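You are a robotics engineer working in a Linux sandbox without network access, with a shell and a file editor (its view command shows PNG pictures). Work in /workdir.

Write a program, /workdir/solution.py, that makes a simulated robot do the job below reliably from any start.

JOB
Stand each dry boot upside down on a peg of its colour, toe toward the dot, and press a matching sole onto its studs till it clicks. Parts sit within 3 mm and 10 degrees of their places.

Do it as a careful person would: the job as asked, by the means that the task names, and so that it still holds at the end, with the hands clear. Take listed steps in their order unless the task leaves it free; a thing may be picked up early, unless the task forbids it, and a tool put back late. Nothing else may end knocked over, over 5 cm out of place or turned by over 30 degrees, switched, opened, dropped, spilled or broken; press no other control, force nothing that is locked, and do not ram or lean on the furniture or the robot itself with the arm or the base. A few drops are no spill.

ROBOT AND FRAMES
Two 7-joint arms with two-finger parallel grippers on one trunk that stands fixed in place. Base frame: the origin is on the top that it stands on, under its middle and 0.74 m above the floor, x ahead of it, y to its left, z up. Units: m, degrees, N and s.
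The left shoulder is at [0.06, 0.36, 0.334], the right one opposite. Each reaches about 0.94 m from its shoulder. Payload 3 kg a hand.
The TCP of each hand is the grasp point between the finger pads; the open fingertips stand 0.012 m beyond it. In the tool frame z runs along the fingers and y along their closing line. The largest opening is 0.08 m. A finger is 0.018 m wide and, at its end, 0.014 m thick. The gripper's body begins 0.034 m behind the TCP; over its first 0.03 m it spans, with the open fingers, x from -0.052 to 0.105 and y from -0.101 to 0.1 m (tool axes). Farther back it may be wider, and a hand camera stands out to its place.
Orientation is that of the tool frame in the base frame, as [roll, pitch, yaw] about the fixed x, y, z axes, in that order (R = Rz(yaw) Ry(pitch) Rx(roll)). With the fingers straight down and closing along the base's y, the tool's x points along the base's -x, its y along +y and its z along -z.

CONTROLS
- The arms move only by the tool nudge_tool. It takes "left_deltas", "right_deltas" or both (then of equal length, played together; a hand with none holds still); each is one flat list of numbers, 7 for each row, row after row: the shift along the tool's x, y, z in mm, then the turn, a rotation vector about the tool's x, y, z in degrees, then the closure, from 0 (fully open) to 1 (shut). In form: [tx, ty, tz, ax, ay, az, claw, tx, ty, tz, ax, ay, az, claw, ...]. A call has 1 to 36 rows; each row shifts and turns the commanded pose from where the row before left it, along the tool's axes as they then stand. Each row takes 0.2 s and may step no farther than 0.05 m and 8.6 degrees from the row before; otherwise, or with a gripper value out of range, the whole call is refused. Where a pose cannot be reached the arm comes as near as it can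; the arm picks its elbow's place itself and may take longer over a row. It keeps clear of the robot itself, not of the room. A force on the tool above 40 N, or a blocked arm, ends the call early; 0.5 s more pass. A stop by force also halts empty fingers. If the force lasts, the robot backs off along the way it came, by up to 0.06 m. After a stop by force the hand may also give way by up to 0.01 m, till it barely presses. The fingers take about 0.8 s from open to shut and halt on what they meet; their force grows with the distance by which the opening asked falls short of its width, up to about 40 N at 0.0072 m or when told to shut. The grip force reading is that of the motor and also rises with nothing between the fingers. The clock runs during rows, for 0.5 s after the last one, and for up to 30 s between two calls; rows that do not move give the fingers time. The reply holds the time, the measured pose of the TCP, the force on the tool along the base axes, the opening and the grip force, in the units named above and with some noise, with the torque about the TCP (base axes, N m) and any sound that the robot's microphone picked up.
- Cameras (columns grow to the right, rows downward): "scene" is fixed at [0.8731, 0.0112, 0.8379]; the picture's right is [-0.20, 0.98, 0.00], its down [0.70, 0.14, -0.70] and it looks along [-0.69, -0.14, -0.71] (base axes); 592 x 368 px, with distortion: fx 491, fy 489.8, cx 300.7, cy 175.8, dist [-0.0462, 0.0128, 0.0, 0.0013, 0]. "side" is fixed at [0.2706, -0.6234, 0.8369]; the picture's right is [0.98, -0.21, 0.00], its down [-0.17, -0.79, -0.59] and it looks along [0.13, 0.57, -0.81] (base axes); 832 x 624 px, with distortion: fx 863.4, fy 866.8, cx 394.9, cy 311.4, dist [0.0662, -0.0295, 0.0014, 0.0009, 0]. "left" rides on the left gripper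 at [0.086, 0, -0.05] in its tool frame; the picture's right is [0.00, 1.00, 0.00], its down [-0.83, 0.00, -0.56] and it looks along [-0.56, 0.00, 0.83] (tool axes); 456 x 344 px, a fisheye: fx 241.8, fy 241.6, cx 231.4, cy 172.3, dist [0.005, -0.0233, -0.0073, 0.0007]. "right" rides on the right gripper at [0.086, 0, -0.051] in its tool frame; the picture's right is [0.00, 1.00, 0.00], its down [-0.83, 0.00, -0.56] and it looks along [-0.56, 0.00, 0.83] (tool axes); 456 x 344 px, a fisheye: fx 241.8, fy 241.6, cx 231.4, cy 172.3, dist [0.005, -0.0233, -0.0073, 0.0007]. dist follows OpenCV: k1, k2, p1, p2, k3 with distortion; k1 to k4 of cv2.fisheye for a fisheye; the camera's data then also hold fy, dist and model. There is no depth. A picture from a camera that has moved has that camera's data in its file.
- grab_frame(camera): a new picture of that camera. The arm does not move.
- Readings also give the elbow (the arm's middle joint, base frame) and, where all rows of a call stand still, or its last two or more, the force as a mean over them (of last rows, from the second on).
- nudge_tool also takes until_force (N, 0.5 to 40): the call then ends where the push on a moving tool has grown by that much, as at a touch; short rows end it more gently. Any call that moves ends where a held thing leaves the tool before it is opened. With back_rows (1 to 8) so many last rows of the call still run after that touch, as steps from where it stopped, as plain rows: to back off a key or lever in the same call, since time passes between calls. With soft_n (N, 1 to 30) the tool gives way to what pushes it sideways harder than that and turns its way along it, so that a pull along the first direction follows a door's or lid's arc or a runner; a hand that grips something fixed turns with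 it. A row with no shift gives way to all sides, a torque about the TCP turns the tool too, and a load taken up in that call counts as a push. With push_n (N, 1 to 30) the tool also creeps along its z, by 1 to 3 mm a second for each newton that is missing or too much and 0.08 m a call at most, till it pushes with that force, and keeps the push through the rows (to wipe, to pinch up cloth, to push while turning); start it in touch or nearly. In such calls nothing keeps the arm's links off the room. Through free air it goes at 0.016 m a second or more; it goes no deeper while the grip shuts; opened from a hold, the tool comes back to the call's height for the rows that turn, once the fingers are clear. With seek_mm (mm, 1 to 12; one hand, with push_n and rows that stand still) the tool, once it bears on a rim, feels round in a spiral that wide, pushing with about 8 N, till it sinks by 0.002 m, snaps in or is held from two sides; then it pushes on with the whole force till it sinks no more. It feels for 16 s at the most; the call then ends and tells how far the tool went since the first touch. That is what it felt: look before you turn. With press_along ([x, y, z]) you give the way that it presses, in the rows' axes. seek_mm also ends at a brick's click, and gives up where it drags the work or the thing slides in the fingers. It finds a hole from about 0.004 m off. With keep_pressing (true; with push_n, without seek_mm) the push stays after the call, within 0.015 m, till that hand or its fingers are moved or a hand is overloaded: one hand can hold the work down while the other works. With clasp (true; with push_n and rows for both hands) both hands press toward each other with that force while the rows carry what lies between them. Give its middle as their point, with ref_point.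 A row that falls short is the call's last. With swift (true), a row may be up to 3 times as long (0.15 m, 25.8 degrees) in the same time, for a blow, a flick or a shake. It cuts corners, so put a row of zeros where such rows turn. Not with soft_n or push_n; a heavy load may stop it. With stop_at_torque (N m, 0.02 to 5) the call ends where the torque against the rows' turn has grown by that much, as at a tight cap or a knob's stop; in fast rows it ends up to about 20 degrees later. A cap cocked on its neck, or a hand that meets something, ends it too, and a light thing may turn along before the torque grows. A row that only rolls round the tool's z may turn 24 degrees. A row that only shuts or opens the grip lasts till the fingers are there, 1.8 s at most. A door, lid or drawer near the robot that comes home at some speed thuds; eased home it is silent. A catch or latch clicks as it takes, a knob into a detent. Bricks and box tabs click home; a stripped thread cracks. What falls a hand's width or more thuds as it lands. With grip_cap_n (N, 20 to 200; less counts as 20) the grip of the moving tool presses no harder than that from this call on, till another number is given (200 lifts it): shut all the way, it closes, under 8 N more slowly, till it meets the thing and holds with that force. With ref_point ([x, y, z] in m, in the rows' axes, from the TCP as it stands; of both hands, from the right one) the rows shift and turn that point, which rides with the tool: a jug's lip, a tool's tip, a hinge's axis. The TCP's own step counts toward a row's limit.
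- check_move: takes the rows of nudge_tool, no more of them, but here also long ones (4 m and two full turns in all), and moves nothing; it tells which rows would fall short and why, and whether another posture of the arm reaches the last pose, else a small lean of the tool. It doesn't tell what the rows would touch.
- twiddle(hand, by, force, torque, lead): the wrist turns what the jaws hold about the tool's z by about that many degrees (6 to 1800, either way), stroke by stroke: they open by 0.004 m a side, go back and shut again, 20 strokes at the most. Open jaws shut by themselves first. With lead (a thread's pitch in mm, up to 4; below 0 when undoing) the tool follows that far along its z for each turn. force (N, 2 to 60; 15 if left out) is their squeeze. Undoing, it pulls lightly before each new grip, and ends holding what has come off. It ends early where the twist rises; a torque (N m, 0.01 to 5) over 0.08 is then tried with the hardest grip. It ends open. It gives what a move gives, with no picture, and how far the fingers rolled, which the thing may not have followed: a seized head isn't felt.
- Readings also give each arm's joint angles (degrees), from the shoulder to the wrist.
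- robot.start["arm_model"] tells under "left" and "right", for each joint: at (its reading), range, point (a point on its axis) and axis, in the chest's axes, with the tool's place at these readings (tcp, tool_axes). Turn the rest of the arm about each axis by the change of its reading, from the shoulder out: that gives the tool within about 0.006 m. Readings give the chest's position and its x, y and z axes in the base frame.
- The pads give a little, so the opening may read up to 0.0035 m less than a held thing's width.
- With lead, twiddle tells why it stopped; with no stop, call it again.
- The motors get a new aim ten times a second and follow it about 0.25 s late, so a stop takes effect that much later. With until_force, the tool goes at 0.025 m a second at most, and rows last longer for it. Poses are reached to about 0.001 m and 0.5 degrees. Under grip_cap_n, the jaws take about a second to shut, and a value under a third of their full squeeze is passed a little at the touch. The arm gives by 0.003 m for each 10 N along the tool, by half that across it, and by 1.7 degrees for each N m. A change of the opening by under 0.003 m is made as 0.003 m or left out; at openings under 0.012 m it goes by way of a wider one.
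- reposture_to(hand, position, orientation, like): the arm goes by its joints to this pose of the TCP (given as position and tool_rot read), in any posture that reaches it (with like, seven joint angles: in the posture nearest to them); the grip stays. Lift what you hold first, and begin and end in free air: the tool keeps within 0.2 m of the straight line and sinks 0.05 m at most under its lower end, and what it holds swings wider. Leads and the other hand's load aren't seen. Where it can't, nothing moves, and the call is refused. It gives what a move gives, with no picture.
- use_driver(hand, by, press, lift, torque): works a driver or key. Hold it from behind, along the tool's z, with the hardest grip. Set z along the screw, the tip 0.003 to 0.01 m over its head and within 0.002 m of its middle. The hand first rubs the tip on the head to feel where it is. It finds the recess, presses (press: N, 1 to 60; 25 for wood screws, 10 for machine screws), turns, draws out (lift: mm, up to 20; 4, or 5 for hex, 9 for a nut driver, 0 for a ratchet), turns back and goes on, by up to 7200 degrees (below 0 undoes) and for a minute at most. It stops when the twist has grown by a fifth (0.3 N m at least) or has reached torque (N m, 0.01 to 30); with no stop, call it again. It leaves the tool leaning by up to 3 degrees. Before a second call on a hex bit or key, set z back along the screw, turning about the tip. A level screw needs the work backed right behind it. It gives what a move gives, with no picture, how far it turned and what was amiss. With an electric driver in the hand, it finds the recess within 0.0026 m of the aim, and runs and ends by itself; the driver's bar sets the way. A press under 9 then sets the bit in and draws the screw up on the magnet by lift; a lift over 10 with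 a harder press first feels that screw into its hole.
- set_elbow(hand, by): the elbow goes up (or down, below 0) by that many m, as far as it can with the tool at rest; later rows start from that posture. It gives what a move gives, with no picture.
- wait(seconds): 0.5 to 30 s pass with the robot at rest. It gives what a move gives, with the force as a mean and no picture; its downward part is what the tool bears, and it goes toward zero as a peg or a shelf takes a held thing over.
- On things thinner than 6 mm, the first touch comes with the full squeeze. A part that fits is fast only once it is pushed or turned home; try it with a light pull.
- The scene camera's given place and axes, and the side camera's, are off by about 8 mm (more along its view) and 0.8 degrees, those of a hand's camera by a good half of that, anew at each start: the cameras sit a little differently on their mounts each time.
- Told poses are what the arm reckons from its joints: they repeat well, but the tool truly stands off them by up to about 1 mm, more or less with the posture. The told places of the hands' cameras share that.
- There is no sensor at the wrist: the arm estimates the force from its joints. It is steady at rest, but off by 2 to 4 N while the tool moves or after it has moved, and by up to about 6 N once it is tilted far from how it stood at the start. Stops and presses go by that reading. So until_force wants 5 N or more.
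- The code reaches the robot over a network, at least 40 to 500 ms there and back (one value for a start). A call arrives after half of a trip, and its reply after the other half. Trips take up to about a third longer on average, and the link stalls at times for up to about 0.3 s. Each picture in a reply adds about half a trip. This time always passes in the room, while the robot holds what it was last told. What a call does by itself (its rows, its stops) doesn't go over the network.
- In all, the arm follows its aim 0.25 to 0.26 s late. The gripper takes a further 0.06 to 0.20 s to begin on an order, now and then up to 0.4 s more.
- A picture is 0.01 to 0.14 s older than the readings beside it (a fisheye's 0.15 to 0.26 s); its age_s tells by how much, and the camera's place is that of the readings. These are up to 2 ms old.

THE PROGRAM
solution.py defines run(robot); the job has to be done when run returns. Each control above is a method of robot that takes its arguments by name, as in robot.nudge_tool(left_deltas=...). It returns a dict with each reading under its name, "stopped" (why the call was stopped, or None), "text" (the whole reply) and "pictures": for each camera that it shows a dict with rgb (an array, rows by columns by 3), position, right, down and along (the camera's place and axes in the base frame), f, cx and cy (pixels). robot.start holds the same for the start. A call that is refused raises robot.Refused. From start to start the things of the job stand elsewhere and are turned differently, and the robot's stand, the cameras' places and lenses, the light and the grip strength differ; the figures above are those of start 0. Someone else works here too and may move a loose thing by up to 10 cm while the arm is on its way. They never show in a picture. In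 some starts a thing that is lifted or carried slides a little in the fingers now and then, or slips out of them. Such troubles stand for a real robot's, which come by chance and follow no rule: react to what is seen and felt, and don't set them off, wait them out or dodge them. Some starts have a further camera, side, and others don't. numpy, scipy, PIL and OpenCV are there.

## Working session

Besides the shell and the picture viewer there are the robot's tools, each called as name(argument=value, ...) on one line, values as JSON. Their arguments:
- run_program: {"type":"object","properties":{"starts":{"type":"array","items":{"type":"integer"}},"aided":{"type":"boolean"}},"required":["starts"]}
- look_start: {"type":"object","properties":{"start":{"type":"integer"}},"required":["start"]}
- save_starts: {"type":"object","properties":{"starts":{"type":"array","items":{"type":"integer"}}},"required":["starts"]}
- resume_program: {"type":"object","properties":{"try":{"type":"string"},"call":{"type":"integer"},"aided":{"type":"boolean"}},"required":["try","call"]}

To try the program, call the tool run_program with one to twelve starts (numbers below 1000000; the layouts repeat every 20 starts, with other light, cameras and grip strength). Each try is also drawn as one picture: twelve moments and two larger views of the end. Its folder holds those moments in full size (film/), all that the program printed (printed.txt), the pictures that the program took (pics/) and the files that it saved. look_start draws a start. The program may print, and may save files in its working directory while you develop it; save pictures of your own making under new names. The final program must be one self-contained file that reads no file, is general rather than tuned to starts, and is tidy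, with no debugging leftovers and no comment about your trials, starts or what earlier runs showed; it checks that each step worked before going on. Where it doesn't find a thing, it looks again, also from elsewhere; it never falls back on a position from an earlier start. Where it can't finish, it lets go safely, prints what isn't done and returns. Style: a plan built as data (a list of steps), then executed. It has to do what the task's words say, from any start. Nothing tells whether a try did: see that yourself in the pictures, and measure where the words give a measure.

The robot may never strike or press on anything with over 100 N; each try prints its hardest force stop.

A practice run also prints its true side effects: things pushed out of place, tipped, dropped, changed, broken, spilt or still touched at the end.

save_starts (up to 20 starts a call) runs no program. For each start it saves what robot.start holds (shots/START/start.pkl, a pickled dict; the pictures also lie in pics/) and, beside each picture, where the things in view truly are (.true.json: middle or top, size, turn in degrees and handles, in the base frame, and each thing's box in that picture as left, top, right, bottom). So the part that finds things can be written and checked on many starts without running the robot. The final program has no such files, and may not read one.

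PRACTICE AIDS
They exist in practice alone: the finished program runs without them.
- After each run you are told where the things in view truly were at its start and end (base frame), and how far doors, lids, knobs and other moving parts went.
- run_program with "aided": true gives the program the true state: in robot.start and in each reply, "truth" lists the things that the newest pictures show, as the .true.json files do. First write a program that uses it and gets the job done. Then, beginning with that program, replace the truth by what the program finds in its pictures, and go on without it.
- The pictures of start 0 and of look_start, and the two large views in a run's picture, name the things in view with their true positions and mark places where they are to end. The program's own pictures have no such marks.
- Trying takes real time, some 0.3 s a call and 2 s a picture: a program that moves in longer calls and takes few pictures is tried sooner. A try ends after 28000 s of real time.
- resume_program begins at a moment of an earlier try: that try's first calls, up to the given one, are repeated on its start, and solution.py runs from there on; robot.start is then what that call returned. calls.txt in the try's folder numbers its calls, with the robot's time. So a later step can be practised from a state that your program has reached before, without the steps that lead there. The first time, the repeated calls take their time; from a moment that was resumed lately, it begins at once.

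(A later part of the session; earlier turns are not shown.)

run_program(starts=[382,384,385,386,388,389,391,394,397,398,400,403], aided=true)

```text
start 382: the program ran to its end; ended at 924 s after 628 calls; force stops 0; side effects: none; picture: runs/044_start382/film.png
truly, at the start (base frame, m): dry blue boot middle [0.222, -0.204, 0.02], turned 17.0 degrees; dry blue boot middle [0.316, 0.138, 0.02], turned -120.0 degrees; dry pink boot middle [0.318, -0.136, 0.018], turned 66.0 degrees; dry pink boot middle [0.228, 0.203, 0.018], turned 107.0 degrees; large black sole middle [0.404, 0.117, 0.006], turned -130.0 degrees; large black sole middle [0.384, 0.028, 0.011], turned 132.0 degrees; small brown sole middle [0.115, 0.124, 0.006], turned -96.0 degrees; small brown sole middle [0.426, -0.187, 0.006], turned 85.0 degrees; small work board middle [0.275, 0.0, 0.005], turned 90.0 degrees; peg block middle [0.227, 0.0, 0.04], turned 90.0 degrees
truly, at the end (base frame, m): dry blue boot middle [0.222, -0.066, 0.072], turned 90.0 degrees; dry blue boot middle [0.223, -0.023, 0.072], turned 89.0 degrees; dry pink boot middle [0.221, 0.022, 0.068], turned 88.0 degrees; dry pink boot middle [0.221, 0.066, 0.068], turned 90.0 degrees; large black sole middle [0.225, -0.023, 0.095], turned 89.0 degrees; large black sole middle [0.223, -0.066, 0.095], turned 90.0 degrees; small brown sole middle [0.223, 0.021, 0.086], turned 90.0 degrees; small brown sole middle [0.223, 0.067, 0.086], turned 90.0 degrees

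start 384: the program ran to its end; ended at 1777 s after 955 calls; force stops 1, the hardest at 40 N; side effects: none; picture: runs/044_start384/film.png
truly, at the start (base frame, m): dry blue boot middle [0.222, -0.154, 0.02], turned 17.0 degrees; dry blue boot middle [0.316, 0.188, 0.02], turned -120.0 degrees; dry pink boot middle [0.318, -0.086, 0.018], turned 66.0 degrees; dry pink boot middle [0.228, 0.253, 0.018], turned 106.0 degrees; large black sole middle [0.345, 0.107, 0.015], turned 29.0 degrees; large black sole middle [0.414, -0.212, 0.006], turned -37.0 degrees; small brown sole middle [0.371, 0.007, 0.015], turned 7.0 degrees; small brown sole middle [0.276, -0.243, 0.006], turned 132.0 degrees; small work board middle [0.275, 0.05, 0.005], turned 90.0 degrees; peg block middle [0.227, 0.05, 0.04], turned 90.0 degrees
truly, at the end (base frame, m): dry blue boot middle [0.223, -0.015, 0.072], turned 91.0 degrees; dry blue boot middle [0.223, 0.03, 0.072], turned 92.0 degrees; dry pink boot middle [0.221, 0.073, 0.068], turned 89.0 degrees; dry pink boot middle [0.221, 0.117, 0.068], turned 90.0 degrees; large black sole middle [0.225, 0.03, 0.095], turned 90.0 degrees; large black sole middle [0.225, -0.014, 0.095], turned 90.0 degrees; small brown sole middle [0.222, 0.118, 0.086], turned 90.0 degrees; small brown sole middle [0.223, 0.072, 0.086], turned 90.0 degrees

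start 385: the program ran to its end; ended at 1320 s after 792 calls; force stops 0; side effects: none; picture: runs/044_start385/film.png
truly, at the start (base frame, m): dry blue boot middle [0.322, -0.204, 0.02], turned 17.0 degrees; dry blue boot middle [0.416, 0.138, 0.02], turned -120.0 degrees; dry pink boot middle [0.418, -0.136, 0.018], turned 66.0 degrees; dry pink boot middle [0.328, 0.203, 0.018], turned 107.0 degrees; large black sole middle [0.431, 0.278, 0.006], turned -159.0 degrees; large black sole middle [0.42, -0.017, 0.015], turned 76.0 degrees; small brown sole middle [0.516, 0.139, 0.006], turned 162.0 degrees; small brown sole middle [0.485, -0.057, 0.011], turned 40.0 degrees; small work board middle [0.375, 0.0, 0.005], turned 90.0 degrees; peg block middle [0.327, 0.0, 0.04], turned 90.0 degrees
truly, at the end (base frame, m): dry blue boot middle [0.323, -0.023, 0.072], turned 89.0 degrees; dry blue boot middle [0.323, -0.066, 0.072], turned 90.0 degrees; dry pink boot middle [0.322, 0.066, 0.068], turned 90.0 degrees; dry pink boot middle [0.321, 0.022, 0.068], turned 90.0 degrees; large black sole middle [0.325, -0.023, 0.095], turned 90.0 degrees; large black sole middle [0.325, -0.067, 0.095], turned 88.0 degrees; small brown sole middle [0.323, 0.021, 0.086], turned 90.0 degrees; small brown sole middle [0.323, 0.066, 0.086], turned 90.0 degrees; clay doughnut middle [0.21, -0.58, 0.009], turned -90.0 degrees

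start 386: the program ran to its end; ended at 1527 s after 869 calls; force stops 0; side effects: none; picture: runs/044_start386/film.png
truly, at the start (base frame, m): dry blue boot middle [0.322, -0.154, 0.02], turned 17.0 degrees; dry blue boot middle [0.416, 0.188, 0.02], turned -120.0 degrees; dry pink boot middle [0.418, -0.086, 0.018], turned 66.0 degrees; dry pink boot middle [0.328, 0.253, 0.018], turned 106.0 degrees; large black sole middle [0.33, 0.344, 0.006], turned 127.0 degrees; large black sole middle [0.204, -0.063, 0.006], turned -122.0 degrees; small brown sole middle [0.389, 0.404, 0.006], turned -31.0 degrees; small brown sole middle [0.413, 0.027, 0.015], turned 130.0 degrees; small work board middle [0.375, 0.05, 0.005], turned 90.0 degrees; peg block middle [0.327, 0.05, 0.04], turned 90.0 degrees
truly, at the end (base frame, m): dry blue boot middle [0.322, -0.016, 0.072], turned 90.0 degrees; dry blue boot middle [0.323, 0.028, 0.072], turned 90.0 degrees; dry pink boot middle [0.321, 0.073, 0.068], turned 90.0 degrees; dry pink boot middle [0.321, 0.117, 0.068], turned 91.0 degrees; large black sole middle [0.324, 0.028, 0.095], turned 90.0 degrees; large black sole middle [0.324, -0.016, 0.095], turned 90.0 degrees; small brown sole middle [0.323, 0.117, 0.086], turned 91.0 degrees; small brown sole middle [0.322, 0.073, 0.086], turned 90.0 degrees; clay doughnut middle [0.21, -0.53, 0.009], turned -90.0 degrees; charm tin middle [0.2, -0.62, 0.01], turned 80.0 degrees

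start 388: the program ran to its end; ended at 1303 s after 862 calls; force stops 0; side effects: none; picture: runs/044_start388/film.png
truly, at the start (base frame, m): dry blue boot middle [0.272, -0.204, 0.02], turned 17.0 degrees; dry blue boot middle [0.366, 0.138, 0.02], turned -120.0 degrees; dry pink boot middle [0.368, -0.136, 0.018], turned 66.0 degrees; dry pink boot middle [0.278, 0.203, 0.018], turned 106.0 degrees; large black sole middle [0.171, 0.157, 0.006], turned -152.0 degrees; large black sole middle [0.46, -0.167, 0.006], turned -160.0 degrees; small brown sole middle [0.362, 0.299, 0.006], turned 36.0 degrees; small brown sole middle [0.457, -0.004, 0.006], turned 107.0 degrees; small work board middle [0.325, 0.0, 0.005], turned 90.0 degrees
truly, at the end (base frame, m): dry blue boot middle [0.275, -0.02, 0.072], turned 89.0 degrees; dry blue boot middle [0.274, -0.064, 0.072], turned 90.0 degrees; dry pink boot middle [0.275, 0.024, 0.068], turned 89.0 degrees; dry pink boot middle [0.276, 0.068, 0.068], turned 89.0 degrees; large black sole middle [0.276, -0.063, 0.095], turned 89.0 degrees; large black sole middle [0.277, -0.02, 0.095], turned 89.0 degrees; small brown sole middle [0.276, 0.024, 0.086], turned 88.0 degrees; small brown sole middle [0.277, 0.068, 0.086], turned 89.0 degrees

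start 389: the program ran to its end; ended at 1413 s after 739 calls; force stops 0; side effects: none; picture: runs/044_start389/film.png
truly, at the start (base frame, m): dry blue boot middle [0.272, -0.204, 0.02], turned 17.0 degrees; dry blue boot middle [0.366, 0.138, 0.02], turned -120.0 degrees; dry pink boot middle [0.368, -0.136, 0.018], turned 66.0 degrees; dry pink boot middle [0.278, 0.203, 0.018], turned 106.0 degrees; large black sole middle [0.355, 0.067, 0.015], turned -157.0 degrees; large black sole middle [0.163, -0.073, 0.006], turned -50.0 degrees; small brown sole middle [0.174, 0.156, 0.006], turned -139.0 degrees; small brown sole middle [0.374, -0.027, 0.015], turned -44.0 degrees
truly, at the end (base frame, m): dry blue boot middle [0.273, -0.066, 0.072], turned 90.0 degrees; dry blue boot middle [0.273, -0.022, 0.072], turned 90.0 degrees; dry pink boot middle [0.271, 0.022, 0.068], turned 89.0 degrees; dry pink boot middle [0.271, 0.066, 0.068], turned 90.0 degrees; large black sole middle [0.275, -0.022, 0.095], turned 91.0 degrees; large black sole middle [0.275, -0.065, 0.095], turned 90.0 degrees; small brown sole middle [0.272, 0.022, 0.086], turned 89.0 degrees; small brown sole middle [0.272, 0.066, 0.086], turned 90.0 degrees

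start 391: the program ran to its end; ended at 1454 s after 829 calls; force stops 0; side effects: none; picture: runs/044_start391/film.png
truly, at the start (base frame, m): dry blue boot middle [0.272, -0.154, 0.02], turned 17.0 degrees; dry blue boot middle [0.366, 0.188, 0.02], turned -120.0 degrees; dry pink boot middle [0.368, -0.086, 0.018], turned 66.0 degrees; dry pink boot middle [0.278, 0.253, 0.018], turned 107.0 degrees; large black sole middle [0.31, 0.369, 0.006], turned -99.0 degrees; large black sole middle [0.431, -0.189, 0.012], turned -150.0 degrees; small brown sole middle [0.236, 0.175, 0.015], turned 16.0 degrees; small brown sole middle [0.387, 0.007, 0.015], turned 21.0 degrees; small work board middle [0.325, 0.05, 0.005], turned 90.0 degrees; peg block middle [0.277, 0.05, 0.04], turned 90.0 degrees
truly, at the end (base frame, m): dry blue boot middle [0.273, 0.028, 0.072], turned 89.0 degrees; dry blue boot middle [0.273, -0.015, 0.072], turned 90.0 degrees; dry pink boot middle [0.271, 0.072, 0.068], turned 91.0 degrees; dry pink boot middle [0.271, 0.117, 0.068], turned 90.0 degrees; large black sole middle [0.275, 0.028, 0.095], turned 90.0 degrees; large black sole middle [0.274, -0.015, 0.095], turned 90.0 degrees; small brown sole middle [0.273, 0.117, 0.086], turned 90.0 degrees; small brown sole middle [0.272, 0.072, 0.086], turned 91.0 degrees; clay doughnut middle [0.16, -0.53, 0.009], turned -90.0 degrees

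start 394: the program ran to its end; ended at 1347 s after 736 calls; force stops 0; side effects: none; picture: runs/044_start394/film.png
truly, at the start (base frame, m): dry blue boot middle [0.222, -0.204, 0.02], turned 17.0 degrees; dry blue boot middle [0.316, 0.138, 0.02], turned -120.0 degrees; dry pink boot middle [0.318, -0.136, 0.018], turned 66.0 degrees; dry pink boot middle [0.228, 0.203, 0.018], turned 107.0 degrees; large black sole middle [0.397, 0.057, 0.006], turned -105.0 degrees; large black sole middle [0.381, -0.097, 0.012], turned -43.0 degrees; small brown sole middle [0.413, 0.125, 0.006], turned -170.0 degrees; small brown sole middle [0.112, -0.163, 0.006], turned 106.0 degrees; small work board middle [0.275, 0.0, 0.005], turned 90.0 degrees
truly, at the end (base frame, m): dry blue boot middle [0.222, -0.066, 0.072], turned 90.0 degrees; dry blue boot middle [0.223, -0.023, 0.072], turned 89.0 degrees; dry pink boot middle [0.221, 0.021, 0.068], turned 90.0 degrees; dry pink boot middle [0.221, 0.066, 0.068], turned 89.0 degrees; large black sole middle [0.224, -0.023, 0.095], turned 90.0 degrees; large black sole middle [0.224, -0.066, 0.095], turned 90.0 degrees; small brown sole middle [0.235, 0.036, 0.044], turned -179.0 degrees; small brown sole middle [0.223, 0.021, 0.086], turned 90.0 degrees

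start 397: the program ran to its end; ended at 2199 s after 1333 calls; force stops 0; side effects: none; picture: runs/044_start397/film.png
truly, at the start (base frame, m): dry blue boot middle [0.222, -0.204, 0.02], turned 17.0 degrees; dry blue boot middle [0.316, 0.138, 0.02], turned -120.0 degrees; dry pink boot middle [0.318, -0.136, 0.018], turned 66.0 degrees; dry pink boot middle [0.228, 0.203, 0.018], turned 106.0 degrees; large black sole middle [0.405, 0.036, 0.006], turned 144.0 degrees; large black sole middle [0.324, -0.053, 0.015], turned -131.0 degrees; small brown sole middle [0.358, 0.247, 0.015], turned -163.0 degrees; small brown sole middle [0.12, -0.174, 0.006], turned 142.0 degrees; small work board middle [0.275, 0.0, 0.005], turned 90.0 degrees; peg block middle [0.227, 0.0, 0.04], turned 90.0 degrees
truly, at the end (base frame, m): dry blue boot middle [0.223, -0.066, 0.072], turned 90.0 degrees; dry blue boot middle [0.223, -0.021, 0.072], turned 90.0 degrees; dry pink boot middle [0.221, 0.023, 0.068], turned 91.0 degrees; dry pink boot middle [0.221, 0.067, 0.068], turned 90.0 degrees; large black sole middle [0.224, -0.066, 0.095], turned 90.0 degrees; large black sole middle [0.224, -0.021, 0.095], turned 90.0 degrees; small brown sole middle [0.223, 0.023, 0.086], turned 90.0 degrees; small brown sole middle [0.281, 0.018, 0.019], turned -109.0 degrees

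start 398: the program ran to its end; ended at 1190 s after 701 calls; force stops 0; side effects: none; picture: runs/044_start398/film.png
truly, at the start (base frame, m): dry blue boot middle [0.272, -0.304, 0.02], turned 17.0 degrees; dry blue boot middle [0.366, 0.038, 0.02], turned -120.0 degrees; dry pink boot middle [0.368, -0.236, 0.018], turned 66.0 degrees; dry pink boot middle [0.278, 0.103, 0.018], turned 106.0 degrees; large black sole middle [0.185, -0.134, 0.006], turned 44.0 degrees; large black sole middle [0.414, -0.162, 0.015], turned 180.0 degrees; small brown sole middle [0.454, 0.152, 0.006], turned 126.0 degrees; small brown sole middle [0.471, -0.281, 0.006], turned -72.0 degrees; small work board middle [0.325, -0.1, 0.005], turned 90.0 degrees; clay doughnut middle [0.16, -0.68, 0.009], turned -90.0 degrees; peg block middle [0.277, -0.1, 0.04], turned 90.0 degrees
truly, at the end (base frame, m): dry blue boot middle [0.272, -0.165, 0.072], turned 89.0 degrees; dry blue boot middle [0.273, -0.121, 0.072], turned 89.0 degrees; dry pink boot middle [0.272, -0.033, 0.068], turned 89.0 degrees; dry pink boot middle [0.272, -0.077, 0.068], turned 89.0 degrees; large black sole middle [0.274, -0.165, 0.095], turned 89.0 degrees; large black sole middle [0.275, -0.121, 0.095], turned 89.0 degrees; small brown sole middle [0.273, -0.077, 0.086], turned 89.0 degrees; small brown sole middle [0.273, -0.033, 0.086], turned 89.0 degrees

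start 400: the program ran to its end; ended at 1308 s after 739 calls; force stops 0; side effects: none; picture: runs/044_start400/film.png
truly, at the start (base frame, m): dry blue boot middle [0.222, -0.254, 0.02], turned 17.0 degrees; dry blue boot middle [0.316, 0.088, 0.02], turned -120.0 degrees; dry pink boot middle [0.318, -0.186, 0.018], turned 66.0 degrees; dry pink boot middle [0.228, 0.153, 0.018], turned 106.0 degrees; large black sole middle [0.119, 0.052, 0.006], turned -173.0 degrees; large black sole middle [0.406, -0.088, 0.006], turned 121.0 degrees; small brown sole middle [0.343, 0.25, 0.006], turned -23.0 degrees; small brown sole middle [0.123, -0.217, 0.006], turned 94.0 degrees; small work board middle [0.275, -0.05, 0.005], turned 90.0 degrees; peg block middle [0.227, -0.05, 0.04], turned 90.0 degrees
truly, at the end (base frame, m): dry blue boot middle [0.223, -0.116, 0.072], turned 89.0 degrees; dry blue boot middle [0.223, -0.072, 0.072], turned 90.0 degrees; dry pink boot middle [0.221, 0.016, 0.068], turned 90.0 degrees; dry pink boot middle [0.221, -0.028, 0.068], turned 90.0 degrees; large black sole middle [0.224, -0.116, 0.095], turned 90.0 degrees; large black sole middle [0.225, -0.072, 0.095], turned 90.0 degrees; small brown sole middle [0.223, -0.028, 0.086], turned 90.0 degrees; small brown sole middle [0.223, 0.016, 0.086], turned 89.0 degrees

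start 403: the program ran to its end; ended at 1640 s after 973 calls; force stops 2, the hardest at 54 N; side effects: none; picture: runs/044_start403/film.png
truly, at the start (base frame, m): dry blue boot middle [0.222, -0.154, 0.02], turned 17.0 degrees; dry blue boot middle [0.316, 0.188, 0.02], turned -120.0 degrees; dry pink boot middle [0.318, -0.086, 0.018], turned 66.0 degrees; dry pink boot middle [0.228, 0.253, 0.018], turned 106.0 degrees; large black sole middle [0.112, -0.011, 0.006], turned 113.0 degrees; large black sole middle [0.109, 0.097, 0.006], turned -45.0 degrees; small brown sole middle [0.278, 0.356, 0.006], turned 80.0 degrees; small brown sole middle [0.331, 0.093, 0.015], turned -152.0 degrees
truly, at the end (base frame, m): dry blue boot middle [0.223, -0.016, 0.072], turned 90.0 degrees; dry blue boot middle [0.223, 0.028, 0.072], turned 91.0 degrees; dry pink boot middle [0.221, 0.072, 0.068], turned 90.0 degrees; dry pink boot middle [0.221, 0.116, 0.068], turned 91.0 degrees; large black sole middle [0.225, -0.017, 0.095], turned 90.0 degrees; large black sole middle [0.225, 0.028, 0.095], turned 91.0 degrees; small brown sole middle [0.223, 0.116, 0.086], turned 91.0 degrees; small brown sole middle [0.223, 0.073, 0.086], turned 90.0 degrees
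```

```bash
cd /workdir; for r in runs/044_*; do echo == $r; grep -v "^  *[0-9]" $r/trace.txt | grep -v "changed by as much\|@refused\|^times\|^SABOTAGE" | cut -c1-150 | uniq -c | head -24; done
```

```text
== runs/044_start382
      1 SAB wrong peg 2
      1 stand pink boot 1 on its peg: (made to drop)
      1 SAB drop sole high 2
      1 press a sole onto pink boot 1: (made to drop)
      1 all done
== runs/044_start384
      1 SAB drop boot high 0
      1 stand blue boot 1 on its peg: (made to drop)
      1 stand blue boot 2 on its peg: the blue boot has slid in the left hand
      1 SAB drop sole far 3
      1    @ 948.7 call 540 nudge_tool None thud
      1 press a sole onto pink boot 1: (made to drop)
      1    @ 1240.7 call 678 nudge_tool stopped in row 3 (right hand): the force on the tool passed its limit at 40 N (the readings are from after the stop); 
      1 press a sole onto pink boot 2: no clear way for the right arm
      1 SAB drop sole high 0
      1 press a sole onto blue boot 1: (made to drop)
      1 all done
== runs/044_start385
      1 SAB drop boot low 0
      1 stand blue boot 2 on its peg: (made to drop)
      1 stand blue boot 2 on its peg: a blue boot has dropped onto a peg of its colour
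      1 SAB drop sole low 0
      1 press a sole onto blue boot 1: (made to drop)
      1 SAB drop sole far 0
      1    @ 1059.1 call 636 nudge_tool None thud
      1 press a sole onto blue boot 1: (made to drop)
      1 all done
== runs/044_start386
      1 SAB drop boot low 0
      1 stand blue boot 2 on its peg: the blue boot has slid in the left hand
      1 SAB drop sole far 3
      1 press a sole onto pink boot 2: the brown sole has slid in the left hand
      1 SAB drop sole high 3
      1 press a sole onto pink boot 2: (made to drop)
      1 all done
== runs/044_start388
      1 SAB wrong peg 2
      1 stand pink boot 1 on its peg: (made to drop)
      1 SAB drop sole low 2
      1 press a sole onto pink boot 2: (made to drop)
      1 SAB drop sole far 2
      1    @ 915.2 call 615 nudge_tool None thud
      1 press a sole onto pink boot 2: (made to drop)
      1 check the work: not in place: brown sole
      1 all done
== runs/044_start389
      1 SAB drop boot high 2
      1 stand pink boot 1 on its peg: (made to drop)
      1 stand pink boot 1 on its peg: a pink boot has dropped onto a peg of its colour
      1 stand pink boot 2 on its peg: the pink boot does not lie as it did
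      1 SAB drop sole high 2
      1 press a sole onto pink boot 2: (made to drop)
      1 SAB drop sole low 1
      1 press a sole onto blue boot 1: (made to drop)
      1 all done
== runs/044_start391
      1 SAB drop boot high 0
      1 stand blue boot 2 on its peg: (made to drop)
      1 SAB drop sole far 3
      1 press a sole onto pink boot 2: (made to drop)
      1 all done
== runs/044_start394
      1 SAB drop boot low 3
      1 stand pink boot 2 on its peg: (made to drop)
      1 stand pink boot 2 on its peg: a pink boot has dropped onto a peg of its colour
      1 SAB drop sole high 2
      1 press a sole onto pink boot 1: (made to drop)
      2 press a sole onto pink boot 2: no loose brown sole was found
      1 not done: press a sole onto pink boot 2
== runs/044_start397
      1 stand pink boot 2 on its peg: the pink boot does not lie as it did
      1    @ 403.3 call 250 nudge_tool stopped in row 8 (right hand): it sank and bears again, or is held from two sides; the commanded pose is now the measur
      1 SAB drop boot low 0
      1 stand blue boot 2 on its peg: (made to drop)
      1 stand blue boot 2 on its peg: a blue boot has dropped onto a peg of its colour
      1 SAB drop sole far 2
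      1    @ 667.4 call 430 nudge_tool None thud
      1 press a sole onto pink boot 1: (made to drop)
      5 press a sole onto pink boot 2: neither hand gets at the brown sole
      1 SAB drop sole low 0
      1 press a sole onto blue boot 2: (made to drop)
      5 press a sole onto pink boot 2: neither hand gets at the brown sole
      1 not done: press a sole onto pink boot 2
== runs/044_start398
      1 SAB wrong peg 3
      1 stand pink boot 1 on its peg: (made to drop)
      1 SAB drop sole far 2
      1    @ 712.6 call 428 nudge_tool None thud
      1 press a sole onto pink boot 2: (made to drop)
      1 SAB drop sole low 2
      1 press a sole onto pink boot 2: (made to drop)
      1 all done
== runs/044_start400
      1 SAB wrong peg 3
      1 stand pink boot 1 on its peg: (made to drop)
      1 SAB drop sole low 2
      1 press a sole onto pink boot 1: (made to drop)
      1 SAB drop sole high 1
      1 press a sole onto blue boot 1: (made to drop)
      1 all done
== runs/044_start403
      1 SAB drop boot high 2
      1 stand pink boot 1 on its peg: (made to drop)
      1 SAB drop sole far 2
      1    @ 794.0 call 491 nudge_tool None thud
      1 press a sole onto pink boot 1: (made to drop)
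      1 SAB drop sole low 1
      1 press a sole onto blue boot 1: (made to drop)
      1    @ 1164.5 call 701 nudge_tool stopped in row 3 (right hand): the force on the tool passed its limit at 54 N (the readings are from after the stop); 
      1    @ 1329.8 call 789 nudge_tool stopped in row 3 (right hand): the force on the tool passed its limit at 49 N (the readings are from after the stop); 
      1 all done
```

```bash
cd /workdir && ls dev | head -100 && ls runs | tail -30 && cat dev/build.sh && cat dev/final.py && wc -l dev/p*.py
```

```text
a1.py
a2.py
a3.py
a4.py
a5.py
a6.py
a7.py
a8.py
b1.py
b2.py
b3.py
b4.py
b5.py
bak
bench.py
bound.pkl
build.sh
c1.py
c2.py
c3.py
c4.py
c5.py
c6.py
cal10.pkl
cal5.pkl
cases20.pkl
corr3.npy
corr5.pkl
data.py
devrun.py
e1.py
e2.py
e3.py
e4.py
e5.py
e6.py
e7.py
f1.py
f2.py
f3.py
fake.py
final.py
final_028.py
hack_sab.py
hack_touch.py
holds.pkl
lib0.py
lib1.py
lib2.py
m5.py
mont.py
o19.txt
o19b.txt
old_p3.py
old_p4.py
p0_head.py
p10_job.py
p1_geom.py
p2_arm.py
p3_see.py
p4_fit.py
p5_room.py
p6_hand.py
p7_find.py
p8_parts.py
p9_grip.py
pose_black0.pkl
pose_black1.pkl
pose_blue0.pkl
pose_blue1.pkl
pose_brown0.pkl
pose_brown1.pkl
pose_pink0.pkl
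pose_pink1.pkl
r1.py
r2.py
r3.py
r4.py
rep.pkl
shapes.pkl
spy.py
sub.py
t1.py
t10.py
t11.py
t12.py
t13.py
t14.py
t15.py
t16.py
t17.py
t18.py
t19.py
t2.py
t20.py
t21.py
t22.py
t23.py
t24.py
t25.py
042_start311
042_start314
042_start317
042_start318
042_start322
042_start329
043_start342
043_start344
043_start345
043_start346
043_start348
043_start349
043_start351
043_start354
043_start357
043_start358
043_start361
043_start372
044_start382
044_start384
044_start385
044_start386
044_start388
044_start389
044_start391
044_start394
044_start397
044_start398
044_start400
044_start403
cd /workdir/dev; cat p1_geom.py p2_arm.py p3_see.py p4_fit.py p5_room.py p6_hand.py p7_find.py p8_parts.py p9_grip.py p10_job.py spy.py devrun.py > ../solution.py; python3 -m pyflakes ../solution.py 2>/dev/null; python3 -c "exec(open('/workdir/solution.py').read())"
import re,sys
P="p0_head p1_geom p2_arm p3_see p4_fit p5_room p6_hand p7_find p8_parts p9_grip p10_job".split()
src=''.join(open(f'/workdir/dev/{p}.py').read() for p in P)
src=''.join(l for l in src.splitlines(True) if 'TRACE' not in l)
open(sys.argv[1],'w').write(src.rstrip('\n')+'\n')
     7 dev/p0_head.py
   586 dev/p10_job.py
   105 dev/p1_geom.py
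   126 dev/p2_arm.py
   155 dev/p3_see.py
   158 dev/p4_fit.py
   282 dev/p5_room.py
   213 dev/p6_hand.py
   139 dev/p7_find.py
   135 dev/p8_parts.py
   220 dev/p9_grip.py
  2126 total
```

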